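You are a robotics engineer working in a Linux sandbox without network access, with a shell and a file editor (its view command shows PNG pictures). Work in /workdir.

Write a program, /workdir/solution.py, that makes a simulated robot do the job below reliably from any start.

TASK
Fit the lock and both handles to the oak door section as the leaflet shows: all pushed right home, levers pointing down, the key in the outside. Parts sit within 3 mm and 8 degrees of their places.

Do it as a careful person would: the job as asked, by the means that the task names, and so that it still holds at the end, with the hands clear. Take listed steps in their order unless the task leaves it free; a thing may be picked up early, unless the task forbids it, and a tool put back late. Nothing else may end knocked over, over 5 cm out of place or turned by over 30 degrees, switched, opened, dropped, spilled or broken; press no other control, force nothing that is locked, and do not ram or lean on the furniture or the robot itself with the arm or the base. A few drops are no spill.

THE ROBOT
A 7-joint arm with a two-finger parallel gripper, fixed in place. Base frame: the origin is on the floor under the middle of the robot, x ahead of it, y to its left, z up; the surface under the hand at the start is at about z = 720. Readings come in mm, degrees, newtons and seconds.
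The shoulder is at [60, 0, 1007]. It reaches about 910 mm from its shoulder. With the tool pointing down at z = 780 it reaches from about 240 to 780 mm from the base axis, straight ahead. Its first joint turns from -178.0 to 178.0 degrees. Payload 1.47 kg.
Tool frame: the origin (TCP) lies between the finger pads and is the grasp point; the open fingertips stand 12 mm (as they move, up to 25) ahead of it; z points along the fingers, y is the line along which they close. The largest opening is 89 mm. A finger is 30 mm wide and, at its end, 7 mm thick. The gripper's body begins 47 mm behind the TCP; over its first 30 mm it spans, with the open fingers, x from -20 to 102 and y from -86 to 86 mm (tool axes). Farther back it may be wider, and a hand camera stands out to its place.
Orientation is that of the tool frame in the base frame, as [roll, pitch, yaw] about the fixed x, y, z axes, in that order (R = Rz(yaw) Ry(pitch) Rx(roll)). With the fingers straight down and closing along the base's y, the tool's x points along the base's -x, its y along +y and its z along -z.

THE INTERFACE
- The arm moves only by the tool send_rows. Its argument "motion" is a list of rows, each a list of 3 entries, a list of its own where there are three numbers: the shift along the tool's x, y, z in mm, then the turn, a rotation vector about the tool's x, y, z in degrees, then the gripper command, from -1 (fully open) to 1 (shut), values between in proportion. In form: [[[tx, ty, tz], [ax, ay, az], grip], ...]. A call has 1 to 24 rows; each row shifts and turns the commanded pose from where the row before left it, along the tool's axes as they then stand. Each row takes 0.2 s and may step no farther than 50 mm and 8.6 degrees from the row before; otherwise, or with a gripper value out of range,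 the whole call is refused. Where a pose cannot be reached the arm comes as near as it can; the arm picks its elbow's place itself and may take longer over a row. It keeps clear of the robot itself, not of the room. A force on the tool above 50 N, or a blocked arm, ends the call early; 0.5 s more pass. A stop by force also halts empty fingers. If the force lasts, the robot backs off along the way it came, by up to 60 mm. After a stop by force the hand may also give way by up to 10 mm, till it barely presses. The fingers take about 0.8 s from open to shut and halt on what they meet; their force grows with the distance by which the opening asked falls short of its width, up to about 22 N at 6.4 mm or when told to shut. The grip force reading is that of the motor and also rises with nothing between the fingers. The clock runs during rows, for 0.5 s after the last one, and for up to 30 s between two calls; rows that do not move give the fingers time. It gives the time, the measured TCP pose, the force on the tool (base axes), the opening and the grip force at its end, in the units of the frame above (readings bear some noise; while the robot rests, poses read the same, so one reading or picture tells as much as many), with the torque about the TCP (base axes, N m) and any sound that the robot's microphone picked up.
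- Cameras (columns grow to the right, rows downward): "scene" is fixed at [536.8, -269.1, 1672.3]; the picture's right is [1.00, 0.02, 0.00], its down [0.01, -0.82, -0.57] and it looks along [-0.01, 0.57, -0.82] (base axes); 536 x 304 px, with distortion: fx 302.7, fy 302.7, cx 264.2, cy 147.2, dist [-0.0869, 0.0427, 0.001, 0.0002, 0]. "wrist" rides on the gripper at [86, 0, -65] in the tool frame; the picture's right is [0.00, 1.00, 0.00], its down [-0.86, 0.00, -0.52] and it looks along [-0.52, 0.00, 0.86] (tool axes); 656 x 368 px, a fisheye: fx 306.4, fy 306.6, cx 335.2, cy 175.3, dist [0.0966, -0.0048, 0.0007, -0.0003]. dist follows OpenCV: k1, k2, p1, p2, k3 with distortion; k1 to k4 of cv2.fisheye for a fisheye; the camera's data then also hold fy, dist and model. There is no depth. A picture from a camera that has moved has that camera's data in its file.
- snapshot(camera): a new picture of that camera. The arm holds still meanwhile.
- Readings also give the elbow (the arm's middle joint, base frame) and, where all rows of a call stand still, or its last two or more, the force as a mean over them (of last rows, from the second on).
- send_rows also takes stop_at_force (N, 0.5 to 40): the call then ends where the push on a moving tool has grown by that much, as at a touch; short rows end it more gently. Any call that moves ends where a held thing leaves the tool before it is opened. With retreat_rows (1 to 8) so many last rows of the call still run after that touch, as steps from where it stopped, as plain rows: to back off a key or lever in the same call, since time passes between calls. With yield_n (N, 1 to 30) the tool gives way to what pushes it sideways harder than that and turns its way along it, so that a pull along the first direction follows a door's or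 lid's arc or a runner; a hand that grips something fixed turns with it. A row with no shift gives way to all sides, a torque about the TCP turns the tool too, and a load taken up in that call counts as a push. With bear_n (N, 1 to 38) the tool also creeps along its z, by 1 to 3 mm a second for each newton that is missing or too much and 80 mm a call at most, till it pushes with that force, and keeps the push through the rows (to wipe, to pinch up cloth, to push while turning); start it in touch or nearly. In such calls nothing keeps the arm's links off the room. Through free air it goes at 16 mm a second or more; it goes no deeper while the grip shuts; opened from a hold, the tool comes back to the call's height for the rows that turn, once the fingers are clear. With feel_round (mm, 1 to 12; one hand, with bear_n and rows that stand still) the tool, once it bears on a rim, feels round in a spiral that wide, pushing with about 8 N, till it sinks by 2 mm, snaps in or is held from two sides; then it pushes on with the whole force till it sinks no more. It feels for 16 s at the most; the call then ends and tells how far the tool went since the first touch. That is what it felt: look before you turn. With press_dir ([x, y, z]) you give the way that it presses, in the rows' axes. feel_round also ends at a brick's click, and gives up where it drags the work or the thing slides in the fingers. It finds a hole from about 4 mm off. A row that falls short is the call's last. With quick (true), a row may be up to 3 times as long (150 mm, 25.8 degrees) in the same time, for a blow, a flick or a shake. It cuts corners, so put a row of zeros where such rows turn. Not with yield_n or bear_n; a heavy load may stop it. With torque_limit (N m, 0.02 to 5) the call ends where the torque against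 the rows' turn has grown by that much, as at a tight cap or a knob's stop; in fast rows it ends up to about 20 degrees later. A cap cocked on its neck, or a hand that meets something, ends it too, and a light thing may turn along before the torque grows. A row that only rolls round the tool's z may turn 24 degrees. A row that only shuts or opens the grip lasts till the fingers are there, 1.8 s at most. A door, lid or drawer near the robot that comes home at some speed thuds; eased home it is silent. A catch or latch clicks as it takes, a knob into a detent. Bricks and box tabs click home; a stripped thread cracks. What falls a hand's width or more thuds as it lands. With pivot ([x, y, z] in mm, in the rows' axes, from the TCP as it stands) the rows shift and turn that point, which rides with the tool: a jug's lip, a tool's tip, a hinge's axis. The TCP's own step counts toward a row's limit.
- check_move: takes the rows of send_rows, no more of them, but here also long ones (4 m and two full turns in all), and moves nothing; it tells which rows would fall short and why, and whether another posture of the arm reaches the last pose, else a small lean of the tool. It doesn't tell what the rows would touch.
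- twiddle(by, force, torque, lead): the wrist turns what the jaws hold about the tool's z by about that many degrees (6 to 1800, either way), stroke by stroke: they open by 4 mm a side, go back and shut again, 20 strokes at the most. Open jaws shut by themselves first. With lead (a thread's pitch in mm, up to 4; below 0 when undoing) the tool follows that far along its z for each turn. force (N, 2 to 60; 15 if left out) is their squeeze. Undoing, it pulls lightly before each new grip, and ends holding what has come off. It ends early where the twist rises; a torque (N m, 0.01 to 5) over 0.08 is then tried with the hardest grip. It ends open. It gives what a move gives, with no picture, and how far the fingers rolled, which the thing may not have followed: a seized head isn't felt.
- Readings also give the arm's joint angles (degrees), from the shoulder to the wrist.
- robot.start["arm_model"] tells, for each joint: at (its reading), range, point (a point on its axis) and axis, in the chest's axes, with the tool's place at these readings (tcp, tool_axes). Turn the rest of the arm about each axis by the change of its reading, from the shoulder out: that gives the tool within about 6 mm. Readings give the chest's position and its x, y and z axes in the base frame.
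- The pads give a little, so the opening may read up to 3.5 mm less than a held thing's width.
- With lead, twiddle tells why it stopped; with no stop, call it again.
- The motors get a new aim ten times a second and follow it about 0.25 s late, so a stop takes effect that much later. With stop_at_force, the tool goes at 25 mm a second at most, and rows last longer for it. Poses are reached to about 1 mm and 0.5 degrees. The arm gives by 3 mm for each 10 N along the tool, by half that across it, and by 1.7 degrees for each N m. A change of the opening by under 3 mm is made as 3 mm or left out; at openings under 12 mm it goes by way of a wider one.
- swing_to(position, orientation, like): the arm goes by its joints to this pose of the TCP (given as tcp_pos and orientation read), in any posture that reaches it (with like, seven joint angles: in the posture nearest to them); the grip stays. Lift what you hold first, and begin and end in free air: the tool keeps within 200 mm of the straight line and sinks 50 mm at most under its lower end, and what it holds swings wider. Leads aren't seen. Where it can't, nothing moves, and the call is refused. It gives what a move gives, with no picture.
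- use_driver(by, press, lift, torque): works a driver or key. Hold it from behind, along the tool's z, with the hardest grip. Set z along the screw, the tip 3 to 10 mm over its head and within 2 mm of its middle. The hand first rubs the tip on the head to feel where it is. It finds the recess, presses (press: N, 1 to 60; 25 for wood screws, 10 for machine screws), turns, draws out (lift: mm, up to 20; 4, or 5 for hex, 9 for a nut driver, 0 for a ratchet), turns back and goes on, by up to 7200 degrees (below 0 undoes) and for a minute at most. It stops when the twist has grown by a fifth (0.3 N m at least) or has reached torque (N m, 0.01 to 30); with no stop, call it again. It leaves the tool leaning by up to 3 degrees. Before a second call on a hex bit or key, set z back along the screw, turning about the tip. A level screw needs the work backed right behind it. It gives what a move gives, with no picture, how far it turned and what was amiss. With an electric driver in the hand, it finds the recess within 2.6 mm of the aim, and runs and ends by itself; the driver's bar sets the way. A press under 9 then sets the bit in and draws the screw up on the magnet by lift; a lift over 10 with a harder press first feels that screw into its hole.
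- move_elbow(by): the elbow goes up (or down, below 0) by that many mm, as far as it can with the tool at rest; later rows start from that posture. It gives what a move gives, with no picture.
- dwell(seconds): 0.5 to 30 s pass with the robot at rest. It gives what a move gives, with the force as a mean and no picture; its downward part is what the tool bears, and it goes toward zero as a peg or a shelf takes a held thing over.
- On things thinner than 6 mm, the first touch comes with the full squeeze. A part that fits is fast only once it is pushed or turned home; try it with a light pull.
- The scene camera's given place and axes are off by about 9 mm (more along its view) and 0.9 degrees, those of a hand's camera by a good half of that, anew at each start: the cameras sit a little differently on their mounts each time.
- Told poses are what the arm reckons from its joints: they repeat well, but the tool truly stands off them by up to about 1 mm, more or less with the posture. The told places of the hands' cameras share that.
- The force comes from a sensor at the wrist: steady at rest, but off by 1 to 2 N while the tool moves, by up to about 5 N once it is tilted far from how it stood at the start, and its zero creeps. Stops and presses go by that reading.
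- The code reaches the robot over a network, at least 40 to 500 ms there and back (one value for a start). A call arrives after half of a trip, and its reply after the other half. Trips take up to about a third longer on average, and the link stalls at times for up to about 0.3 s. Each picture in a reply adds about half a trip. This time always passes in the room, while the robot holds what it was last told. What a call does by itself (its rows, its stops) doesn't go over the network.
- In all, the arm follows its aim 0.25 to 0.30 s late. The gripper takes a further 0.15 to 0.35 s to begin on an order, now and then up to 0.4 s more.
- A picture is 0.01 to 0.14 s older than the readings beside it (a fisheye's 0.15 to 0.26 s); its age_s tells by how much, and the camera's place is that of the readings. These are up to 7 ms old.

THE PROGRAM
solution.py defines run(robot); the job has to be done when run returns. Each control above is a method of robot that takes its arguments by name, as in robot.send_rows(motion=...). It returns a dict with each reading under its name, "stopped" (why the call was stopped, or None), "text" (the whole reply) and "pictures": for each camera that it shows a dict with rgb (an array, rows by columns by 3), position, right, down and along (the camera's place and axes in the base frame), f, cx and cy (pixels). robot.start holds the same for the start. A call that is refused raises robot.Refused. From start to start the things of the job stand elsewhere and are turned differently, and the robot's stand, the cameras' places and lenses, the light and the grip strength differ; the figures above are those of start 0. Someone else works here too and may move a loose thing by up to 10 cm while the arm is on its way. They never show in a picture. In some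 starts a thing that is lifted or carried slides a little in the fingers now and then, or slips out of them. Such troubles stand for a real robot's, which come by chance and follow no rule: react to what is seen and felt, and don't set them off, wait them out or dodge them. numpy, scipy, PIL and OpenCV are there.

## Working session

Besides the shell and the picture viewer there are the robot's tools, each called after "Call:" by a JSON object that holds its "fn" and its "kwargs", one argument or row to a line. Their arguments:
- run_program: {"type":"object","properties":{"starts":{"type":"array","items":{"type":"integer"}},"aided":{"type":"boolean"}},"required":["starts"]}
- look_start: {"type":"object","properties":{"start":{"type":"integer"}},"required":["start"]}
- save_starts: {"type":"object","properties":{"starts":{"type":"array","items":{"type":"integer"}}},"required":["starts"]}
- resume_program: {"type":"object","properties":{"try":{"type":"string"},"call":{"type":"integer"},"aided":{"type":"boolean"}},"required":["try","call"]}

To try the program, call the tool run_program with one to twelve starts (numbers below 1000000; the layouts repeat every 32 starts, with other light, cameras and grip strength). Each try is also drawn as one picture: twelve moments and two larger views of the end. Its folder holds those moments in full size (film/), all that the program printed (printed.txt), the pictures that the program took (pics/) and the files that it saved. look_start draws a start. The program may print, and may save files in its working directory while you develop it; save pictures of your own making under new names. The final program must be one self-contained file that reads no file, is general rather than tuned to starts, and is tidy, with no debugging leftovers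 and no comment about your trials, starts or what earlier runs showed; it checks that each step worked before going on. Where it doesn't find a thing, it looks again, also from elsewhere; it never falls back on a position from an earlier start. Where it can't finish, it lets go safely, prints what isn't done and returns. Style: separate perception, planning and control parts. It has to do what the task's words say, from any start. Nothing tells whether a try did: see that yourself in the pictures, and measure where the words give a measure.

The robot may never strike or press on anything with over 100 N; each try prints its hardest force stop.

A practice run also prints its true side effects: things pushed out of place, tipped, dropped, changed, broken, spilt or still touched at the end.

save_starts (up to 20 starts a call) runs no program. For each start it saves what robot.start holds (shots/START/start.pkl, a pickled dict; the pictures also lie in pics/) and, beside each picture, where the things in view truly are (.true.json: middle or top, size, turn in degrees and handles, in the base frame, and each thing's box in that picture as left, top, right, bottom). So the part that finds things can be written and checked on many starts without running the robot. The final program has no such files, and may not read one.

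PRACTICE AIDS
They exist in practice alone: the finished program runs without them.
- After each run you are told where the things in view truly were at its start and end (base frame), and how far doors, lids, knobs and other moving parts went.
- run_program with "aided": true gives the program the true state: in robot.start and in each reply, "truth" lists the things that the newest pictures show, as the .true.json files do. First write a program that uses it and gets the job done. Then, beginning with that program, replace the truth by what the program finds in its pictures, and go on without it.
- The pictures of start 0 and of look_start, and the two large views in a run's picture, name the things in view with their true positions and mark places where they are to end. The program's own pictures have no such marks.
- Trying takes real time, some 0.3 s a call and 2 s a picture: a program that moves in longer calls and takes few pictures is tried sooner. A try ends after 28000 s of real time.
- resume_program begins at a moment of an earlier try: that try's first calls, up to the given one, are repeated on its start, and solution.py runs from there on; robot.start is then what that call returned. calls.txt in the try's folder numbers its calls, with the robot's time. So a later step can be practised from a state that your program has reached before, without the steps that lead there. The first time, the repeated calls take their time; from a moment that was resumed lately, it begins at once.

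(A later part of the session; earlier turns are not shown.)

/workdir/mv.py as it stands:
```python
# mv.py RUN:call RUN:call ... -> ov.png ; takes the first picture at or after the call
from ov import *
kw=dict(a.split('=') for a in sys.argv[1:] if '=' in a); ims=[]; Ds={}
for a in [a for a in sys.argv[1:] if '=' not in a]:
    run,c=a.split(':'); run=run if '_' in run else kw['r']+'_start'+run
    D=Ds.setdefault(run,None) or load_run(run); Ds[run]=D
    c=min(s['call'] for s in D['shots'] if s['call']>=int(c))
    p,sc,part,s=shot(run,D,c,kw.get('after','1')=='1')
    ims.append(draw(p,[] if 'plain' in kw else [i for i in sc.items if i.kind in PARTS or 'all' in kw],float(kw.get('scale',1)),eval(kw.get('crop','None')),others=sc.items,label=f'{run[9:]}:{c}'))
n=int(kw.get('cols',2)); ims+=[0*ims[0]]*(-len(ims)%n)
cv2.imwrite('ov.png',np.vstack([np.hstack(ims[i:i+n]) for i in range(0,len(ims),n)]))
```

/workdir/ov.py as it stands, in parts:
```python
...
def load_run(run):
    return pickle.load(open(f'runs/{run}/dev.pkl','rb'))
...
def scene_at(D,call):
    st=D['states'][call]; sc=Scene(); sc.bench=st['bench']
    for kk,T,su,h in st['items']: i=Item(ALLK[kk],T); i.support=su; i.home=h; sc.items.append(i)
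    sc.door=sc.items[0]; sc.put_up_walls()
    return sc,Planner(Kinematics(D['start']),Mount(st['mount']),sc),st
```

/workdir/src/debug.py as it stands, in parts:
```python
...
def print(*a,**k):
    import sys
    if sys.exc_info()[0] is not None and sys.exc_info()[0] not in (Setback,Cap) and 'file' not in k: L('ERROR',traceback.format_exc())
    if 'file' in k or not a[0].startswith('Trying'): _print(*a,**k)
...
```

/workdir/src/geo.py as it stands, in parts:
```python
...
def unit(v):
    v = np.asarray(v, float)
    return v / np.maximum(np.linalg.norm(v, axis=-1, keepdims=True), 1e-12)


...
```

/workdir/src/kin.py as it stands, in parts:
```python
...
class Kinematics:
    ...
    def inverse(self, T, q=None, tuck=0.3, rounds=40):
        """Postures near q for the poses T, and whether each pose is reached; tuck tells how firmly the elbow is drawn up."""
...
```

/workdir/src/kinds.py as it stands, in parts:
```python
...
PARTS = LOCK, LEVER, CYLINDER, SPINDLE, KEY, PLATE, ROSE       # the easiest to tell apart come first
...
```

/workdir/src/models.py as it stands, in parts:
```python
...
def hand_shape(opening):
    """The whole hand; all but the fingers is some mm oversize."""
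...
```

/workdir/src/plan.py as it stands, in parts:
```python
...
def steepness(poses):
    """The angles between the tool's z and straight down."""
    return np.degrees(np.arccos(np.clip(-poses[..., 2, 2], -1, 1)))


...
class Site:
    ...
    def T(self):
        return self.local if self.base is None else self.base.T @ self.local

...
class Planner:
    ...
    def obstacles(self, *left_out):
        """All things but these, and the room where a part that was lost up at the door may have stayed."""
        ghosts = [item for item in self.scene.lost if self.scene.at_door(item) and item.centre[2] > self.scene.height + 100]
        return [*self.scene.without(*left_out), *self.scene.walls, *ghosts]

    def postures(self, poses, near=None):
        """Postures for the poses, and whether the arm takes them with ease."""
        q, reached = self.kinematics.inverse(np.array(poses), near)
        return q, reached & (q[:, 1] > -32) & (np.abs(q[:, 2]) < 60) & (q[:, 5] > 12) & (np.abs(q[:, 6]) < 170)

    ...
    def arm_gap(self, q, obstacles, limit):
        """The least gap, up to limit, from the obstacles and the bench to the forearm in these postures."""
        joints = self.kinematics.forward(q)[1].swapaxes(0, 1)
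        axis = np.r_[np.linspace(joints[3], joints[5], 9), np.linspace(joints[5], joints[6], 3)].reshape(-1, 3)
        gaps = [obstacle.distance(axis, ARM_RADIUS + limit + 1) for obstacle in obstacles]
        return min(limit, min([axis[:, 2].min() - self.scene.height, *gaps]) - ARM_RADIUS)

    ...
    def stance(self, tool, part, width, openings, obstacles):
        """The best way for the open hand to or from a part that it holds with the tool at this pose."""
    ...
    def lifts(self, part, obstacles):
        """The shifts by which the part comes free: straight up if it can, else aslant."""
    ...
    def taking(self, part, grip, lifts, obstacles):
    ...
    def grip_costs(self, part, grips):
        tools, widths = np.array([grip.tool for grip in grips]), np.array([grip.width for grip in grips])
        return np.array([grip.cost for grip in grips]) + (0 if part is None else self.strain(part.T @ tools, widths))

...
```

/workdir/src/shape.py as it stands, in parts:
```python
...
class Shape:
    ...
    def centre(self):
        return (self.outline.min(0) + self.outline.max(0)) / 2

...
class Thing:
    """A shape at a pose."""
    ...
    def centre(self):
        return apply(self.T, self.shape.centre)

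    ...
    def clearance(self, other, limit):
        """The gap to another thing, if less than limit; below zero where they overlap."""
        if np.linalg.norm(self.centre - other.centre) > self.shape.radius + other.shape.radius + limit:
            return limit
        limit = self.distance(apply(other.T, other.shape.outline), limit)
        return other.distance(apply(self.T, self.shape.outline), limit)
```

```bash
cd /workdir && ./lg 047_start31 | cut -c1-170 | head -90
```

```text
[27]  found cyli lock leaf leaf leve keyh cyli spin key leve keyh lock rose rose 72s
[38] survey door [477.3 399.4 909.8] 0.74 cyli 0.67 lock 0.66 leaf 0.74 leaf 0.69 leve 0.61 keyh 0.69 cyli 0.69 spin 0.68 key 0.76 leve 0.56 keyh 0.68 lock 0.69 rose 0.59
[38] == lock at [197. 249.  43.] clock 83 cpu 91 wall 567
[46]  review 3 lock 0.69 d0.4/0 rose 0.63 d1.2/3 2s
[46]  plan NONE 1s
[46]  clearing NONE 11s
[46]  clearing NONE 11s
[46]  nudge lock [197. 249.  43.]
[52]  nudged [195. 276.  43.] 6s
[52] SETBACK the fingers had no room at the lock
[52] == lock at [195. 276.  43.] clock 149 cpu 123 wall 725
[61]  review 3 lock 0.07 d11.4/0 GONE 0s
[61] == search ['lock'] ['lock']
[64]  review 4  0s
[64]  found lock 0.64 [239. 276.   8.] up[ 0. -1.  0.] e1 3s
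[64] SETBACK something is not where it was
[64] == lock at [239. 276.   8.] clock 165 cpu 126 wall 752
[73]  review 3 lock 0.62 d1.4/1 0s
[73]  plan NONE 0s
[73]  clearing NONE 2s
[73]  clearing NONE 2s
[73]  nudge lock [239. 276.   9.]
[79]  nudged [258. 257.   9.] 365s
[79] SETBACK the fingers had no room at the lock
[79] == lock at [258. 257.   9.] clock 229 cpu 496 wall 1374
[87]  review 3 lock 0.37 d4.9/1 0s
[87]   tumbled lock 0 None 0s
[87]  plan NONE 0s
[87]  clearing NONE 2s
[87]  clearing NONE 2s
[87]  nudge lock [254. 255.   9.]
[91]  nudged [261. 280.   9.] 454s
[91] SETBACK the fingers had no room at the lock
[91] == lock at [261. 280.   9.] clock 285 cpu 956 wall 2167
[101]  review 3 lock 0.66 d7.9/4 0s
[101]   tumbled lock 0 None 0s
[101]  plan NONE 0s
[101]  clearing NONE 2s
[101]  clearing NONE 2s
[101]  nudge lock [254. 277.   9.]
[105]  nudged [278. 265.   9.] 441s
[105] SETBACK the fingers had no room at the lock
[105] == lock at [278. 265.   9.] clock 345 cpu 1403 wall 2845
[113]  review 3 lock 0.64 d8.0/1 0s
[113]   tumbled lock 0 None 0s
[113]  plan NONE 0s
[113]  clearing NONE 2s
[113]  clearing NONE 2s
[113]  nudge lock [271. 262.   9.]
[117]  nudged [286. 283.   9.] 482s
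[117] SETBACK the fingers had no room at the lock
[117] == lock at [286. 283.   9.] clock 402 cpu 1891 wall 3406
[125]  review 2 lock 0.03 d7.9/1 GONE 0s
[125] == search ['lock'] ['lock']
[129]  review 3  0s
[129]   tumbled lock 22 0.23 e198 5s
[129]  found  7s
[129] SETBACK something is not where it was
[129] == search [] ['lock']
[158]  route None 0s q [ 62.5  60.8 -10.2  23.7 -12.8 112.9 -54.1]
[158]  review 12 cylind 0.71 d1.4/0 lock b 0.74 d0.7/0 leafle 0.64 d4.2/1 lever 0.60 d1.4/1 keyhol 0.70 d1.5/3 cylind 0.67 d1.9/2 spindl 0.67 d1.1/2 key 0.76 d1.2/3 lever
[158]   tumbled lock 207 0.36 e438 126s
[158]  found  141s
[158]  inspect 4  PROUD [] LOST [] 0s
[158] == search [] ['lock']
[186]  route None 0s q [ 61.7  61.4  -6.3  22.6 -16.2 113.6 -53.5]
[186]  review 12 cylind 0.73 d0.8/0 lock b 0.72 d0.6/0 leafle 0.67 d4.4/1 lever 0.61 d0.3/0 keyhol 0.70 d0.9/1 cylind 0.71 d0.3/0 spindl 0.68 d0.7/0 key 0.76 d1.1/0 lever
[186]   tumbled lock 207 0.24 e429 121s
[186]  found  135s
[186]  inspect 4  PROUD [] LOST [] 0s
[186] == search [] ['lock']
[214]  route None 0s q [ 61.2  61.9  -3.8  21.5 -18.3 114.3 -53.2]
[214]  review 12 cylind 0.75 d0.3/0 lock b 0.73 d0.7/0 leafle 0.67 d1.0/0 leafle 0.68 d3.2/1 lever 0.68 d0.3/0 keyhol 0.71 d0.4/1 cylind 0.68 d1.2/0 spindl 0.68 d0.8/0 ke
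[214]   tumbled lock 207 0.34 e423 124s
[214]  found  138s
[214]  inspect 4  PROUD [] LOST [] 0s
[214] == search [] ['lock']
[243]  route None 0s q [ 62.1  58.8  -7.4  27.2 -15.1 111.5 -52.9]
[243]  review 12 cylind 0.72 d0.9/0 lock b 0.74 d0.7/0 leafle 0.69 d1.7/0 lever 0.57 d0.7/0 keyhol 0.70 d1.1/2 cylind 0.66 d1.4/0 spindl 0.68 d4.0/0 key 0.77 d0.8/1 lever
[243]   tumbled lock 207 0.27 e448 117s
[243]  found  129s
[243]  inspect 4  PROUD [] LOST [] 0s
[243]  route None 0s q [ 62.1  58.8  -7.4  27.2 -15.1 111.5 -52.9]
[243] END clock 663 cpu 2506 wall 4261
```

```bash
cd /workdir && python3 mv.py r=047 26:37 26:39 26:41 26:16 31:39 31:42 31:45 31:14 cols=2 all=1 scale=1.2
```

```text
(no output)
```

View /workdir/ov.png

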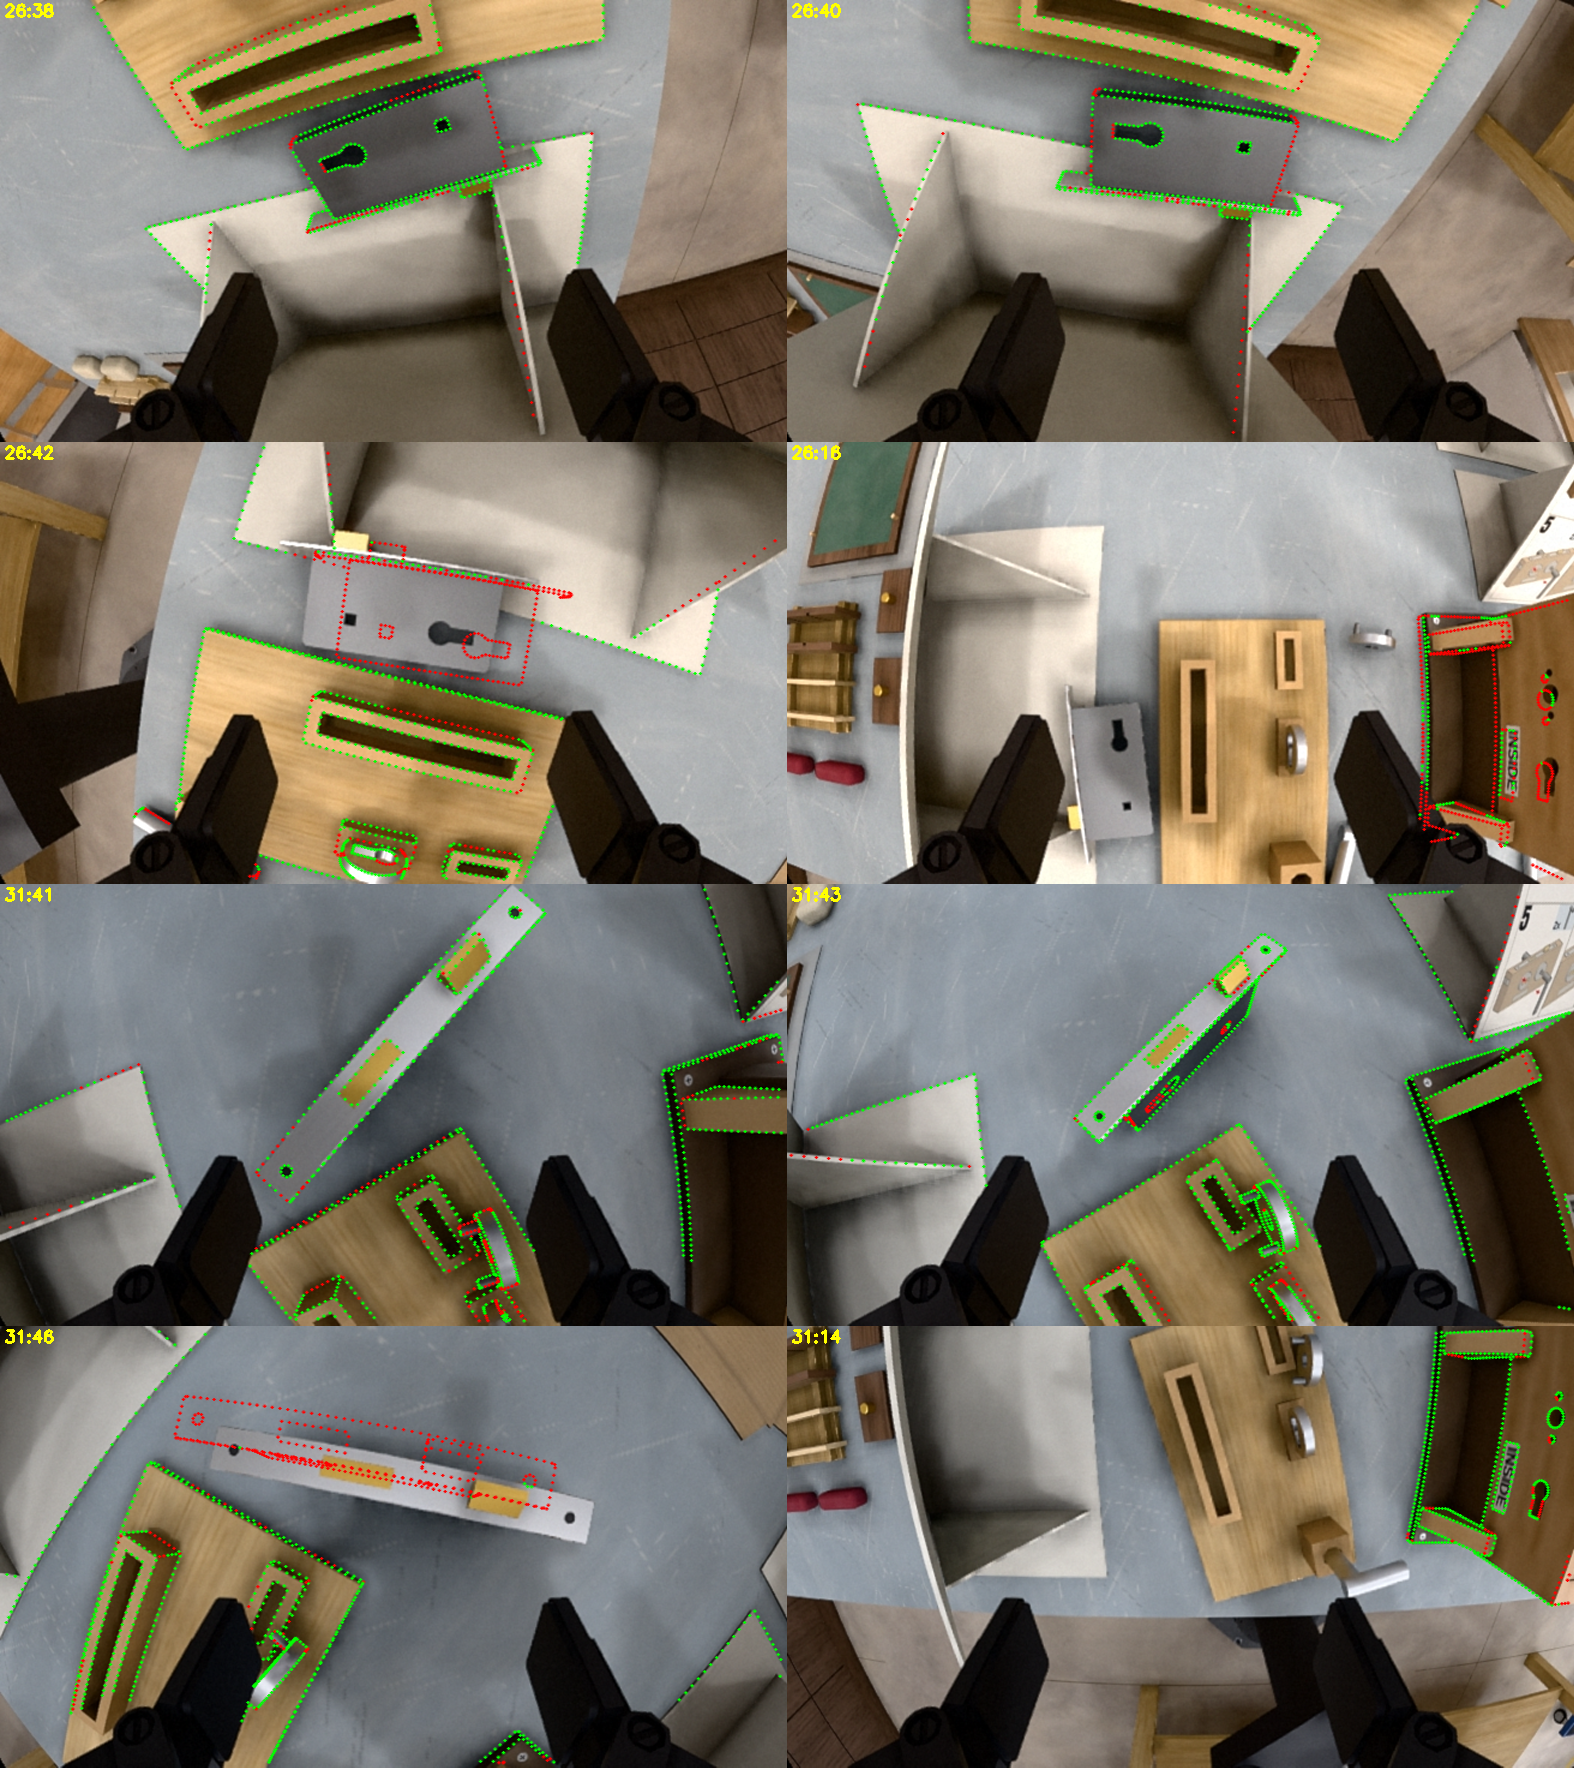

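```bash
cd /workdir && cat src/kin.py && cat > t68.py <<'E'
from ov import *
import collections
def why(run,c,name,k=3):
    D=load_run(run); c=min(k for k in D['states'] if k>=int(c)); sc,pl,st=scene_at(D,c)
    part=[p for p in sc.items if p.kind.name.startswith(name) and p.home is None and p.kind in PARTS][0]
    return sc,pl,part
if __name__=='__main__':
  for a in sys.argv[1:]:
    sc,pl,part=why(*a.split(':'))
    grips=pl.grips(part); costs=pl.grip_costs(part,grips); obs=pl.obstacles(part); lifts=pl.lifts(part,obs)
    print(a,'centre',part.centre.round(),'x axis',part.T[:3,0].round(2),'radial',unit(part.centre[:2]-(60,0)).round(2),len(grips),np.isfinite(costs).sum(),'lifts',lifts)
    for k in np.argsort(costs)[:np.isfinite(costs).sum()]:
        g=grips[k]; tool=part.T@g.tool; q,ok=pl.postures([tool]); q2,ok2=pl.kinematics.inverse(tool[None])
        if ok2[0]:
            gaps={o.kind.name if hasattr(o,'kind') else 'wall':round(Thing(hand_shape(round(g.width)),tool).clearance(o,9),1) for o in obs}
            print(f' c{costs[k]:.1f} w{g.width} pt{g.contact.point} steep{steepness(tool):.0f} ease{ok[0]} q{q[0].round()} arm{pl.arm_gap(q,obs,9):.0f}',{a:b for a,b in gaps.items() if b<4},'stance',pl.stance(tool,part,g.width,(g.width+16,g.width+9),obs) is not None,'take',pl.taking(part,g,lifts,obs) is not None)
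E
python3 t68.py 047_start31:38:lock | cut -c1-220 | head -50
```

```text
# =============================================================================
# Planning: the arm's postures
# =============================================================================

WRIST_LENGTH = 247.0                # from the wrist's centre to the TCP


class Kinematics:
    """The arm's joint chain, worked for many postures at once."""

    def __init__(self, start):
        model, chest = start["arm_model"], np.array(start["chest position"], float)
        self.zero = np.array(model["at"], float)
        self.low, self.high = np.array(model["range"], float).T
        self.points = chest + np.array(model["point"], float)
        self.axes = unit(model["axis"])
        self.crosses = np.array([np.cross(np.eye(3), axis) for axis in self.axes])
        axes = np.array(model["tool_axes"], float)
        self.tool = frame(chest + np.array(model["tcp"], float), axes[0], axes[2])
        self.shoulder = self.points[0]

    def forward(self, q):
        """Tool poses, and each joint's point and axis, for postures q (n x 7)."""
        angles = np.radians(np.atleast_2d(q) - self.zero).T[..., None, None]
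        steps = np.tile(np.eye(4), (*angles.shape[:2], 1, 1))
        steps[..., :3, :3] += np.sin(angles) * self.crosses[:, None] + (1 - np.cos(angles)) * (self.crosses @ self.crosses)[:, None]
        steps[..., :3, 3] = self.points[:, None] - np.einsum("jnab,jb->jna", steps[..., :3, :3], self.points)
        chain = np.array(list(itertools.accumulate(steps, np.matmul)))
        points, axes = (np.einsum("jnab,jb->nja", chain[..., :3, :3], vectors) for vectors in (self.points, self.axes))
        return chain[-1] @ self.tool, points + chain[..., :3, 3].swapaxes(0, 1), axes

    def seed(self, T):
        """Elbow-up postures that face the poses T."""
        wrist = T[:, :3, 3] - WRIST_LENGTH * T[:, :3, 2] - self.shoulder
        q = np.tile([0.0, 20, 0, 75, 0, 75, 0], (len(T), 1))
        q[:, 0] = np.degrees(np.arctan2(wrist[:, 1], wrist[:, 0]))
        base = self.forward(q)[0]
        swing = Rotation.from_matrix(base[:, :3, :3].transpose(0, 2, 1) @ T[:, :3, :3]).as_quat()
        q[:, 6] = np.clip(wrap(2 * np.degrees(np.arctan2(swing[:, 2], swing[:, 3]))), -165, 165)
        return q

    def inverse(self, T, q=None, tuck=0.3, rounds=40):
        """Postures near q for the poses T, and whether each pose is reached; tuck tells how firmly the elbow is drawn up."""
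        T = np.asarray(T).reshape(-1, 4, 4)
        q = self.seed(T) if q is None else np.array(np.broadcast_to(q, (len(T), 7)))
        for _ in range(rounds):
            now, points, axes = self.forward(q)
            miss = np.c_[(T[:, :3, 3] - now[:, :3, 3]) / 300,
                         Rotation.from_matrix(T[:, :3, :3] @ now[:, :3, :3].transpose(0, 2, 1)).as_rotvec()]
            if np.abs(miss).max() < 2e-4 and np.abs(q[:, 2] * tuck).max() < 0.3:
                break
            J = np.concatenate([np.cross(axes, now[:, None, :3, 3] - points) / 300, axes], 2).transpose(0, 2, 1)
            pull = np.zeros_like(q)
            pull[:, 2] = -np.radians(q[:, 2]) * tuck
            rest = miss - (J @ pull[:, :, None])[:, :, 0]
            step = pull + (J.transpose(0, 2, 1) @ np.linalg.solve(J @ J.transpose(0, 2, 1) + 4e-4 * np.eye(6),
                                                                 rest[:, :, None]))[:, :, 0]
            step *= np.minimum(1, 0.35 / np.abs(step).max(1, keepdims=True).clip(1e-9))
            q = np.clip(q + np.degrees(step), self.low + 3, self.high - 3)
        return q, (np.linalg.norm(miss[:, :3], axis=1) < 0.004) & (np.linalg.norm(miss[:, 3:], axis=1) < 0.005)
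047_start31:38:lock centre [441. 715. 763.] x axis [ 0.98 -0.2   0.  ] radial [0.47 0.88] 438 150 lifts [array([ 0. ,  0. , 45.2])]
```

```bash
cd /workdir && python3 t68.py 047_start26:36:lock | cut -c1-200 | head -24; grep -h "picked" runs/047_start2[2-5]/log.txt | head -40 | tr '\n' ' '; cat src/shape.py | sed -n 60,193p
```

```text
047_start26:36:lock centre [146. 679. 731.] x axis [-0.64 -0.77 -0.01] radial [0.13 0.99] 438 36 lifts [array([ 0.,  0., 45.])]
 c0.2 w74 pt[  0.   0. -37.] steep6 easeTrue q[80. 55.  1. 72.  5. 49. 27.] arm9 {} stance False take False
 c0.2 w74 pt[  0.   0. -37.] steep6 easeTrue q[  80.   55.    1.   72.    5.   49. -153.] arm9 {} stance False take False
 c0.4 w74 pt[  0.   0. -37.] steep6 easeTrue q[  80.   55.    1.   73.    5.   49. -153.] arm9 {} stance False take False
 c0.4 w74 pt[  0.   0. -37.] steep6 easeTrue q[80. 55.  1. 73.  5. 49. 27.] arm9 {} stance False take False
 c0.6 w74 pt[ 12.   0. -37.] steep6 easeTrue q[  81.   53.    1.   77.    5.   47. -152.] arm9 {'lock board': np.float64(3.7)} stance False take False
 c0.6 w74 pt[ 12.   0. -37.] steep6 easeTrue q[81. 53.  1. 77.  5. 47. 28.] arm9 {'lock board': np.float64(3.7)} stance False take False
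 c0.7 w74 pt[-15.   0. -37.] steep6 easeTrue q[80. 58.  1. 67.  5. 52. 27.] arm9 {} stance False take False
 c0.7 w74 pt[-15.   0. -37.] steep6 easeTrue q[  80.   58.    1.   67.    5.   52. -153.] arm9 {} stance False take False
 c0.7 w74 pt[  0.   0. -37.] steep13 easeTrue q[78. 69.  1. 44. 10. 74. 24.] arm9 {} stance False take False
 c0.7 w74 pt[  0.   0. -37.] steep13 easeTrue q[  78.   69.    1.   44.   10.   74. -156.] arm9 {} stance False take False
 c0.8 w74 pt[ 12.   0. -37.] steep6 easeTrue q[81. 53.  1. 77.  5. 47. 28.] arm9 {'lock board': np.float64(3.7)} stance False take False
 c0.8 w74 pt[ 12.   0. -37.] steep6 easeTrue q[  81.   53.    1.   77.    5.   47. -152.] arm9 {'lock board': np.float64(3.7)} stance False take False
 c0.8 w74 pt[  0.   0. -37.] steep14 easeTrue q[  83.   48.   -1.   88.   -3.   30. -145.] arm9 {} stance False take False
 c0.8 w74 pt[  0.   0. -37.] steep14 easeTrue q[83. 48. -1. 88. -3. 30. 35.] arm9 {} stance False take False
 c0.9 w74 pt[-15.   0. -37.] steep6 easeTrue q[  80.   58.    1.   67.    5.   52. -153.] arm9 {} stance False take False
 c0.9 w74 pt[-15.   0. -37.] steep6 easeTrue q[80. 58.  1. 67.  5. 52. 27.] arm9 {} stance False take False
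 c1.1 w74 pt[ 12.   0. -37.] steep13 easeTrue q[79. 65.  1. 53. 10. 70. 24.] arm9 {'lock board': np.float64(3.7)} stance False take False
 c1.1 w74 pt[ 12.   0. -37.] steep13 easeTrue q[  79.   65.    1.   53.   10.   70. -156.] arm9 {'lock board': np.float64(3.7)} stance False take False
 c1.2 w74 pt[ 12.   0. -37.] steep14 easeTrue q[84. 47. -1. 92. -3. 28. 36.] arm9 {'lock board': np.float64(3.5)} stance False take False
 c1.2 w74 pt[ 12.   0. -37.] steep14 easeTrue q[  84.   47.   -1.   92.   -3.   28. -144.] arm9 {'lock board': np.float64(3.5)} stance False take False
 c1.3 w74 pt[-15.   0. -37.] steep14 easeTrue q[83. 51. -1. 84. -2. 32. 34.] arm9 {'lock board': np.float64(3.7)} stance True take True
 c1.3 w74 pt[-15.   0. -37.] steep14 easeTrue q[  83.   51.   -1.   84.   -2.   32. -146.] arm9 {'lock board': np.float64(3.7)} stance True take True
 c3.2 w74 pt[-50.   0. -37.] steep6 easeTrue q[78. 68.  1. 48.  5. 60. 26.] arm9 {} stance False take False
[64]  picked F [-0.1 -0.2 -4.5] [312]  picked F [ 0.  -0.4 -1.1] [363]  picked F [-0.3 -0.9 -4.5] [397]  picked F [ 2.8 -1.2 -4.4] [446]  picked F [-0.5 -0.7 -1.5] [507]  picked F [-0.3 -0.7 -0.1] [567]  picked F [-0.1 -0.7 -0.5] [600]  picked F [-0.4 -0.9 -0.6] [687]  picked F [-0.4 -0.6 -0.2] [773]  picked F [-0.4 -0.6 -0.4] [835]  picked F [-0.4 -0.9 -0.2] [919]  picked F [-0.2 -0.6 -1.1] [988]  picked F [-1.   0.9 -0.9] [1023]  picked F [-0.1 -1.1 -1.4] [1101]  picked F [ 0.  -1.  -1.2] [1195]  picked F [-0.2 -0.9 -0.5] [58]  picked F [-0.3 -0.2 -4.6] [110]  picked F [-0.6  0.2 -1.9] [172]  picked F [-0.9  0.  -0.8] [231]  picked F [-0.8 -0.2 -0.6] [291]  picked F [-0.7  0.1 -0.2] [395]  picked F [-0.8 -0.2 -0.3] [460]  picked F [-0.6 -0.2 -0.1] [490]  picked F [-0.6 -0.1  0. ] [572]  picked F [-0.8  0.2 -0.2] [640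]  picked F [-0.9  0.3 -0.2] [713]  picked F [-1.2  0.7 -1.1] [754]  picked F [-0.9  0.2 -1. ] [792]  picked F [-0.7  0.4 -1.5] [906]  picked F [-0.6  0.8 -0.8] [980]  picked F [-1.   0.9  0.4] [57]  picked F [ 0.5  0.2 -4.5] [124]  picked F [ 0.7 -0.1 -1.5] [183]  picked F [ 0.7  0.1 -0.4] [248]  picked F [ 0.6 -0.3 -0.2] [278]  picked F [0.4 0.1 0.3] [345]  picked F [0.3 0.1 0.3] [415]  picked F [ 0.1 -0.2  0. ] [488]  picked F [0.3 0.  0.1] [558]  picked F [ 1.5 -0.5 -0.8] 
    def hides(self, eye, rays, slack=0.25):
        """Which of the rays from the eye pass through it before they end."""
        rate = self.normals @ rays.T
        with np.errstate(divide="ignore", invalid="ignore"):
            at = -(self.normals @ eye + self.offsets + slack)[:, None] / rate
        return np.where(rate < 0, at, 0).max(0) < np.where(rate >= 0, at, 1).min(0)


class Shape:
    """Solids, and sample points on the edges that show in pictures."""

    def __init__(self, spacing=5.0):
        self.spacing, self.solids, self.rods, self.templates = spacing, [], [], {}
        self.points, self.tangents, self.probes = np.zeros((3, 0, 3))
        self.colours = np.zeros(0, int)

    def tint(self, colour, start, end, count=8):
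        """A row of points that show this colour from any side."""
        self.probes, self.colours = np.r_[self.probes, np.linspace(start, end, count)], np.r_[self.colours, [colour] * count]
        return self

    def line(self, corners, spacing=None):
        points, tangents = dotted(np.array(corners, float), spacing or self.spacing)
        self.points, self.tangents = np.r_[self.points, points], np.r_[self.tangents, tangents]
        return self

    def mark(self, sketch, height, plane=ALONG_Z, spacing=None):
        """A closed outline on a face."""
        return self.line(lift(np.r_[sketch, sketch[:1]], height, plane), spacing)

    def prism(self, sketch, low, high, plane=ALONG_Z, edges=True):
        self.solids.append(Solid(np.array(sketch, float), *sorted((low, high)), plane))
        for ends in self.solids[-1].edges if edges else ():
            self.line(ends)
        return self

    def box(self, x0, x1, y0, y1, z0, z1, edges=True):
        return self.prism(rectangle(x0, x1, y0, y1), z0, z1, edges=edges)

    def rod(self, centre, radius, low, high, plane, rims=(True, True)):
        """A round rod; where its sides show depends on the view."""
        self.prism(arc(centre, radius, count=17)[:-1], low, high, plane, edges=False)
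        for height in itertools.compress((low, high), rims):
            self.mark(arc(centre, radius), height, plane)
        self.rods.append((plane @ shift(*centre, 0), radius, low, high))
        return self

    @cached_property
    def outline(self):
        return np.concatenate([solid.outline for solid in self.solids])

    @cached_property
    def centre(self):
        return (self.outline.min(0) + self.outline.max(0)) / 2

    @cached_property
    def radius(self):
        return np.linalg.norm(self.outline - self.centre, axis=1).max()

    @cached_property
    def spheres(self):
        return np.array([[*solid.centre, solid.radius] for solid in self.solids])

    @cached_property
    def ledges(self):
        """Points along the middle of the solids' tops, where no other solid covers them."""
        points = []
        for low, high in ((solid.corners.min(0), solid.corners.max(0)) for solid in self.solids):
            row = np.linspace(low[0], high[0], 2 * int((high[0] - low[0]) / 65) + 3)[1::2]
            points += [(x, (low[1] + high[1]) / 2, high[2]) for x in row]
        return np.array([point for point in points if self.distance(np.array([point]) + 3 * Z, 1) > 0])

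    def edges(self, eye):
        """Edge points and their tangents for an eye at this place."""
        points, tangents = [self.points], [self.tangents]
        for plane, radius, low, high in self.rods:
            local = apply(inv(plane), eye)
            spread = np.degrees(np.arccos(min(1.0, radius / max(np.hypot(*local[:2]), 1e-6))))
            for side in (-spread, spread):
                ends = apply(plane, radius * level(heading(local) + side) + np.outer((low, high), Z))
                on_side, along = dotted(ends, self.spacing)
                points.append(on_side)
                tangents.append(along)
        return np.concatenate(points), np.concatenate(tangents)

    def template(self, view, count=64):
        """A fixed number of the edge points that show from one of the VIEW_DIRECTIONS, with their tangents."""
        if view not in self.templates:
            eye = self.centre + 400 * VIEW_DIRECTIONS[view]
            points, tangents = self.edges(eye)
            shown = np.flatnonzero(~self.hides(eye, points) & (np.abs(tangents @ VIEW_DIRECTIONS[view]) < 0.9))
            self.templates[view] = np.stack([points, tangents])[:, shown[np.linspace(0, len(shown) - 1, count).astype(int)]]
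        return self.templates[view]

    def hides(self, eye, points):
        """Which of the points lie behind a solid, seen from the eye."""
        hidden, rays = np.zeros(len(points), bool), points - eye
        towards = self.spheres[:, :3] - eye
        near = (unit(rays) @ towards.T) ** 2 > (towards ** 2).sum(1) - self.spheres[:, 3] ** 2
        for k in np.flatnonzero(near.any(0)):
            hidden[near[:, k]] |= self.solids[k].hides(eye, rays[near[:, k]])
        return hidden

    def distance(self, points, limit):
        """How near the points come to the solids, if nearer than limit."""
        points = points[np.linalg.norm(points - self.centre, axis=1) < self.radius + limit]
        near = cdist(points, self.spheres[:, :3]) < self.spheres[:, 3] + max(limit, 0)
        return min([limit] + [self.solids[k].distance(points[near[:, k]]).min() for k in np.flatnonzero(near.any(0))])


class Thing:
    """A shape at a pose."""

    def __init__(self, shape, T):
        self.shape, self.T = shape, T

    @property
    def centre(self):
        return apply(self.T, self.shape.centre)

    def hides(self, eye, points):
        local = inv(self.T)
        return self.shape.hides(apply(local, eye), apply(local, points))

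    def distance(self, points, limit):
        return self.shape.distance(apply(inv(self.T), points), limit)

    def clearance(self, other, limit):
        """The gap to another thing, if less than limit; below zero where they overlap."""
        if np.linalg.norm(self.centre - other.centre) > self.shape.radius + other.shape.radius + limit:
            return limit
        limit = self.distance(apply(other.T, other.shape.outline), limit)
        return other.distance(apply(self.T, self.shape.outline), limit)
```

```bash
cd /workdir && grep -n "== \|SETBACK\|FAILED" runs/047_start13/log.txt | cut -c1-110 | sed -n 8,70p
```

```text
128:[339] SETBACK what was taken for a keyhole plate is another part
129:[339] == rose at [-235.  165.   25.] clock 646 cpu 242 wall 1427
131:[348] == search ['lever'] ['lever', 'keyhole plate']
139:[361] SETBACK something is not where it was
140:[361] == keyhole plate at [-43. 206.  35.] clock 696 cpu 254 wall 1492
171:[427] == rose at [-115. -203.   25.] clock 809 cpu 265 wall 1618
182:[453] SETBACK there is no free way
195:[474] == rose at [-234.  166.   25.] clock 903 cpu 288 wall 1739
223:[540] == rose at [ -40. -140.   25.] clock 1019 cpu 305 wall 1897
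251:[613] == lever at [-204. -214.    9.] clock 1150 cpu 324 wall 2056
266:[649] == lever at [ -40. -140.    9.] clock 1219 cpu 330 wall 2125
309:[721] SETBACK there is no free way
317:[740] == lever at [-126. -248.   98.] clock 1405 cpu 344 wall 2327
319:[749] == search ['lever'] ['lever']
323:[756] SETBACK something is not where it was
324:[756] == lever at [ -76. -177.   18.] clock 1438 cpu 448 wall 2546
338:[787] SETBACK the lever has moved far in the fingers
351:[811] == lever at [ 145. -238.   22.] clock 1581 cpu 461 wall 2694
353:[819] == search ['lever'] ['lever']
357:[828] SETBACK something is not where it was
358:[828] == lever at [ 168. -147.   23.] clock 1617 cpu 526 wall 2814
365:[844] SETBACK the fingers had no room at the lever
366:[844] == lever at [ -50. -178.   27.] clock 1687 cpu 533 wall 2861
385:[882] == lever at [-170. -270.   71.] clock 1776 cpu 547 wall 2965
419:[961] == lever at [ 189. -164.   23.] clock 1914 cpu 575 wall 3166
429:[977] SETBACK the fingers had no room at the lever
430:[977] == lever at [ 185. -140.   23.] clock 1984 cpu 603 wall 3247
438:[987] SETBACK the fingers had no room at the lever
439:[987] == lever at [ 189. -167.   23.] clock 2028 cpu 623 wall 3299
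449:[1001] SETBACK the fingers had no room at the lever
450:[1001] == lever at [ 184. -142.   23.] clock 2090 cpu 652 wall 3371
458:[1011] SETBACK the fingers had no room at the lever
459:[1011] == lever at [ 197. -165.   23.] clock 2137 cpu 676 wall 3426
466:[1017] SETBACK there is no way to get at the lever
467:[1017] == lever at [ 197. -165.   23.] clock 2149 cpu 708 wall 3470
474:[1023] SETBACK there is no way to get at the lever
475:[1023] == lever at [ 197. -165.   23.] clock 2192 cpu 743 wall 3533
482:[1029] SETBACK there is no way to get at the lever
483:[1029] == lever at [ 197. -165.   23.] clock 2234 cpu 782 wall 3605
490:[1035] SETBACK there is no way to get at the lever
491:[1035] == lever at [ 197. -165.   23.] clock 2278 cpu 817 wall 3669
498:[1041] SETBACK there is no way to get at the lever
499:[1041] == lever at [ 197. -165.   23.] clock 2323 cpu 852 wall 3733
506:[1047] SETBACK there is no way to get at the lever
507:[1047] == lever at [ 197. -165.   23.] clock 2367 cpu 889 wall 3799
513:[1053] SETBACK there is no way to get at the lever
514:[1053] == lever at [ 197. -165.   23.] clock 2411 cpu 922 wall 3862
521:[1059] SETBACK there is no way to get at the lever
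522:[1059] == lever at [ 197. -165.   23.] clock 2456 cpu 957 wall 3932
529:[1065] SETBACK there is no way to get at the lever
530:[1065] == lever at [ 197. -165.   23.] clock 2500 cpu 990 wall 4000
537:[1071] SETBACK there is no way to get at the lever
538:[1071] == lever at [ 197. -165.   23.] clock 2542 cpu 1027 wall 4066
545:[1077] SETBACK there is no way to get at the lever
546:[1077] == lever at [ 197. -165.   23.] clock 2587 cpu 1062 wall 4139
553:[1083] SETBACK there is no way to get at the lever
554:[1083] == lever at [ 197. -165.   23.] clock 2631 cpu 1099 wall 4204
561:[1089] SETBACK there is no way to get at the lever
562:[1089] == lever at [ 197. -165.   23.] clock 2675 cpu 1133 wall 4267
569:[1095] SETBACK there is no way to get at the lever
570:[1095] == lever at [ 197. -165.   23.] clock 2720 cpu 1167 wall 4327
577:[1101] SETBACK there is no way to get at the lever
578:[1101] == lever at [ 197. -165.   23.] clock 2764 cpu 1204 wall 4391
```

```bash
cd /workdir && grep -n "== \|SETBACK\|FAILED" runs/047_start29/log.txt | cut -c1-110 | sed -n 8,60p
```

```text
102:[243] == search ['spindle'] ['spindle']
105:[252] == spindle at [  97. -291.   25.] clock 534 cpu 158 wall 1174
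116:[277] SETBACK the spindle slipped from the fingers
117:[277] == search ['spindle'] ['spindle']
125:[294] == spindle at [ 109. -186.   17.] clock 621 cpu 171 wall 1263
151:[337] == spindle at [-150.  330.    4.] clock 717 cpu 181 wall 1368
177:[402] == keyhole plate at [ -14. -221.   33.] clock 846 cpu 186 wall 1487
186:[426] SETBACK the keyhole plate slipped from the fingers
187:[426] == search ['keyhole plate'] ['keyhole plate']
195:[444] == keyhole plate at [ 98. 211.  33.] clock 934 cpu 206 wall 1579
226:[510] == keyhole plate at [ -13. -222.   33.] clock 1067 cpu 218 wall 1717
257:[574] == rose at [-131. -324.   33.] clock 1192 cpu 231 wall 1861
285:[650] == rose at [153. 186.  34.] clock 1363 cpu 241 wall 2051
296:[677] SETBACK the rose slipped from the fingers
297:[677] == search ['rose'] ['rose']
305:[694] == rose at [ 24. 172.  25.] clock 1462 cpu 262 wall 2157
320:[726] == rose at [-180.  350.   25.] clock 1547 cpu 270 wall 2236
358:[811] == lever at [-181. -109.    9.] clock 1728 cpu 302 wall 2444
421:[924] SETBACK the lever does not go in
435:[946] == lever at [-121.  213.    9.] clock 1988 cpu 323 wall 2748
454:[991] == lever at [-156. -229.   72.] clock 2117 cpu 339 wall 2871
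472:[1029] SETBACK the lever slipped from the fingers
473:[1029] == search ['lever'] ['lever']
481:[1046] == lever at [  49. -119.   20.] clock 2219 cpu 362 wall 3005
493:[1076] SETBACK there is no free way
507:[1098] == lever at [-150.  330.   10.] clock 2353 cpu 380 wall 3113
526:[1140] == lever at [-15. 218.  72.] clock 2467 cpu 396 wall 3214
597:[1272] == lever at [-151.  151.    9.] clock 2740 cpu 433 wall 3556
661:[1386] SETBACK the lever does not go in
717:[1487] == lever at [-180.  327.   28.] clock 3136 cpu 462 wall 3991
736:[1530] == lever at [-35. 247.  71.] clock 3251 cpu 474 wall 4087
787:[1622] SETBACK the lever doesn't stay put in the fingers
846:[1730] == lever at [-164.  326.   66.] clock 3648 cpu 510 wall 4534
848:[1737] == search ['lever'] ['lever']
852:[1744] SETBACK something is not where it was
853:[1744] == search [] ['lever']
862:[1771] == search [] ['lever']
871:[1797] == lever at [282. 565.  54.] clock 3827 cpu 952 wall 5086
877:[1805] SETBACK the lever is not where it was
878:[1807] == lever at [282. 565.  54.] clock 3877 cpu 979 wall 5136
885:[1807] SETBACK there is no way to get at the lever
886:[1807] == lever at [282. 565.  54.] clock 3877 cpu 1104 wall 5262
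893:[1809] SETBACK the lever is not where it was
894:[1811] == lever at [282. 565.  54.] clock 3914 cpu 1131 wall 5305
901:[1811] SETBACK there is no way to get at the lever
902:[1811] == lever at [282. 565.  54.] clock 3914 cpu 1249 wall 5423
909:[1813] SETBACK the lever is not where it was
910:[1815] == lever at [282. 565.  54.] clock 3952 cpu 1276 wall 5470
917:[1815] SETBACK there is no way to get at the lever
918:[1815] == lever at [282. 565.  54.] clock 3952 cpu 1405 wall 5598
925:[1817] SETBACK the lever is not where it was
926:[1819] == lever at [282. 565.  54.] clock 3990 cpu 1431 wall 5643
933:[1819] SETBACK there is no way to get at the lever
```

```bash
cd /workdir && sed -n 266,365p runs/047_start13/log.txt | grep -v "  reg " | cut -c1-160
```

```text
[649] == lever at [ -40. -140.    9.] clock 1219 cpu 330 wall 2125
[655]  review 3 cylind 0.77 d0.2/0 lever 0.50 d1.2/0 2s
[655]  plan st[-120.  218.  123.] c7.8 take 31/-71 0.9 leave 59/53 0.8 sh0 1s
[662]  review 2  0s
[669]  confirm 0.56 [-0.3  0.9 -0.6 -0.5 -0.1 -0. ] err [-0.2 -1.7  0.6]
[671]  confirm 0.55 [ 0.3  0.1 -0.6 -0.1  0.  -0. ] err [-0.2 -1.2  0.8]
[673]  confirm 0.50 [ 0.  -0.1  0.3  0.1  0.  -0. ] err [-0.2 -1.5  0.8]
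[676]  held 0.50 w18.8 [ 0.7  0.2  0.9  0.4 -0.1 -0.6] err [ 0.5 -2.2  1.2]  
[678]  held 0.59 w18.8 [-0.8  0.6 -1.5 -0.4  0.   1.1] err [ 0.4 -1.1  0.3]  
[678]  picked F [ 0.   0.5 -2. ]
[678]  carry st[-120.  218.  123.] c2.6 take - leave 59/52 0.8 sh0
[682]  held 0.42 w18.3 [-1.2 -0.7  2.2  0.2 -1.5 -2.3] err [  1.4   2.3 -29.7] SLID 
[682]   aim [-3.9 -1.3 -0.1] [-0.2 -0.1 -1. ]
[683]   lead 63.0 -> 92.0 F [-0.1  0.6 -2.1] off [-3.9 -1.3 -0.1]
[684]  held 0.42 w18.3 [ 0.1 -0.5 -6.9  0.6  0.3 -0.4] err [  1.    2.3 -41.7] SLID 
[684]   aim [-3.2 -1.3 -0. ] [-0.2 -0.1 -1. ]
[685]   lead 63.0 -> 73.3 F [ 0.3  1.4 17.8] off [-3.2 -1.3 -0. ]
[686]   lead 51.0 -> 73.3 F [-0.5  0.7 -0.1] off [-3.2 -1.3 -0. ]
[687]   lead 75.8 -> 74.8 F [-0.   0.7 -2.2] off [-3.2 -1.3 -0. ]
[688]  held 0.40 w18.3 [-6.6 -0.2 -6.4 -0.1 -3.4  0.3] err [  0.8   7.5 -56.4] SLID 
[689]   lead 74.8 -> 73.5 F [-0.   1.1 -2.1] off [-3.6 -1.7 -0. ]
[690]   lead 62.8 -> 67.3 F [-0.5  0.8 -0.6] off [-3.6 -1.7 -0. ]
[692]  held 0.44 w18.3 [ 0.4  0.2 -5.1 -0.1 -1.7 -0.1] err [  1.9   9.1 -61. ] SLID 
[694]   lead 58.2 -> 62.5 F [-0.2  0.3 -0.7] off [-3.7 -2.3 -0. ]
[696]  held 0.38 w18.3 [-1.3 -0.3 -5.1  0.8 -6.8 -0.9] err [  1.    6.  -66.8] SLID 
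[698]   lead 52.4 -> 58.2 F [-0.8  0.9 -0.4] off [-3.5 -1.  -0. ]
[700]  held 0.37 w18.3 [-6.3 -0.   7.4  0.4 -7.1 -0.5] err [  1.2  13.9 -57.9] SLID 
[701]   lead 60.6 -> 66.1 F [-1.2 -0.1 12. ] off [-2.9 -1.8 -0. ]
[702]   lead 48.6 -> 64.7 F [-0.   0.4 -2.6] off [-2.9 -1.8 -0. ]
[704]  held 0.37 w18.3 [ 8.3  0.3 -2.  -0.4  2.5  0.7] err [  0.4  17.9 -56.3] SLID 
[706]   lead 55.3 -> 63.5 F [-0.1  0.4 -0.6] off [-2.4 -1.5 -0. ]
[708]  held 0.38 w18.3 [ 5.1  0.4 -3.3 -0.2  0.5 -1.9] err [  0.8  11.6 -59.8] SLID 
[709]   lead 65.3 -> 64.4 F [-0.3  0.8 -2.2] off [-3.7 -1.3 -0. ]
[710]   lead 53.3 -> 57.0 F [-0.2  0.8 -2.6] off [-3.7 -1.3 -0. ]
[711]   lead 59.5 -> 60.5 F [ 0.2  0.9 -2.4] off [-3.7 -1.3 -0. ]
[712]  held 0.39 w18.3 [ 5.8  0.6 -1.7 -0.1  0.4 -4.4] err [  0.6   7.7 -62.1] SLID 
[714]   lead 48.5 -> 49.7 F [ 0.2  0.4 -2.7] off [-3.1 -1.4 -0. ]
[716]  held 0.33 w18.3 [-0.2  0.1 -0.  -0.1 -0.   0.3] err [  0.    7.5 -62.5]  
[718]   lead 40.6 -> 48.8 F [-0.   0.4 -0.8] off [-2.5 -1.7 -0. ]
[720]  held 0.29 w18.3 [-0.  -0.1  0.1 -0.  -0.   0. ] err [  1.    7.1 -61.6]  
[721]  route None 1s q [ -14.9    2.6   10.8  149.1   81.3   77.8 -150.9]
[721] SETBACK there is no free way
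[722]  held 0.25 w18.3 [-0.  0. -0. -0.  0.  0.] err [  0.7   8.6 -62.6]  DOUBT
[722]  parking NONE 0s
[740]  inspect 4 keyhol1 0.62 -0.7(-2.1) cylind0 0.67 -0.1(1.1) spindl0 0.57 -0.5(0.3) rose1 0.64 0.1(-1.6) rose0 0.71 0.3(1.0) keyhol0 0.65 -0.2(1.1) PROUD [] 
[740] == lever at [-126. -248.   98.] clock 1405 cpu 344 wall 2327
[749]  review 3 cylind 0.70 d0.7/0 key 0.79 d1.0/0 lever 0.12 d14.4/47 GONE 2s
[749] == search ['lever'] ['lever']
[756]  review 6 cylind 0.72 d0.1/0 key 0.79 d0.4/0 lever 0.18 d30.4/18 GONE 8s
[756]   tumbled lever 77 0.43 e229 67s
[756]  found lever 0.54 [ -76. -177.   18.] up[0.9 0.3 0. ] e2 lever 0.43 [ 145. -238.   22.] up[-0.7  0.7 -0. ] e230 93s
[756] SETBACK something is not where it was
[756] == lever at [ -76. -177.   18.] clock 1438 cpu 448 wall 2546
[763]  review 3 cylind 0.69 d0.8/0 lever 0.51 d1.5/1 1s
[763]  plan st[-185. -243.  124.] c8.3 take 29/-24 1.1 leave 59/-89 0.8 sh0 2s
[768]  review 2  0s
[774]  confirm 0.53 [-0.4  1.1 -0.2  0.  -0.  -0.2] err [-0.2 -1.8  0.4]
[776]  confirm 0.50 [ 0.4 -0.1 -0.1 -0.1 -0.1 -0.2] err [-0.1 -1.5  0.6]
[778]  confirm 0.51 [ 0.2 -0.2  0.1  0.1 -0.1 -0.1] err [ 0.1 -1.4  0.8]
[781]  held 0.54 w18.8 [ 0.2  0.8 -0.1 -0.   0.2 -0.1] err [ 0.6 -1.8  1.1]  
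[783]  held 0.60 w18.8 [ 0.1  0.1  0.3  0.2 -0.3 -0.3] err [-0.4 -1.1  1.4]  
[783]  picked F [-0.1  0.3 -2.3]
[783]  plan st[-160.  270.  123.] c5.6 take - leave 59/157 0.8 sh0 1s
[783]  carry st[-160.  270.  123.] c5.6 take - leave 59/157 0.8 sh0
[787]  held 0.42 w18.3 [-11.5  -3.1  -9.    1.2  -5.    5.8] err [ -0.9  -1.2 -43.6] SLID DOUBT
[787] SETBACK the lever has moved far in the fingers
[788]  held 0.45 w18.3 [-0.3 -0.7  0.3  0.3  0.2  0.9] err [ -1.   -1.6 -43.5]  DOUBT
[788]  parking st[-100. -141.    9.] c0.8 take - leave 28/-125 0.5 sh0 1s
[793]  held 0.37 w18.3 [ 3.   0.2  2.9 -0.6  3.2 -1.4] err [36.7 16.9 -4.5] SLID DOUBT
[793]   aim [0. 0. 0.] [ 0. -0. -0.]
[795]  held 0.31 w18.3 [ 0.1 -0.1  0.1 -0.   0.1 -0.1] err [36.4 17.  -2.2]  DOUBT
[795]   aim [ 0. -0.  0.] [0. 0. 0.]
[797]   lead -6.0 -> -2.3 F [0.2 1.  0.2] off [ 0. -0.  0.]
[811]  inspect 4 keyhol1 0.61 -0.9(-2.1) cylind0 0.69 -0.1(1.1) spindl0 0.56 -0.5(0.3) rose1 0.64 0.0(-1.6) rose0 0.71 0.3(1.0) keyhol0 0.64 -0.2(1.1) PROUD [] 
[811] == lever at [ 145. -238.   22.] clock 1581 cpu 461 wall 2694
[819]  review 3 lever 0.26 d16.4/40 GONE 1s
[819] == search ['lever'] ['lever']
[828]  review 6 cylind 0.77 d1.2/0 leafle 0.77 d3.9/1 key 0.74 d1.1/0 lever 0.33 d43.4/135 7s
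[828]   tumbled lever 56 0.49 e245 48s
[828]  found lever 0.49 [ 168. -147.   23.] up[-0.5  0.9 -0. ] e245 56s
[828] SETBACK something is not where it was
[828] == lever at [ 168. -147.   23.] clock 1617 cpu 526 wall 2814
[837]  review 3  0s
[837]  plan NONE 1s
[837]  clearing NONE 0s
[837]  clearing NONE 0s
[837]  nudge lever [ 168. -147.   23.]
[844]  nudged [ 189. -164.   23.] 5s
[844] SETBACK the fingers had no room at the lever
```

```bash
cd /workdir && python3 mv.py r=047 13:678 13:682 13:684 13:688 13:783 13:787 13:830 13:833 cols=2 scale=1.1
```

```text
(no output)
```

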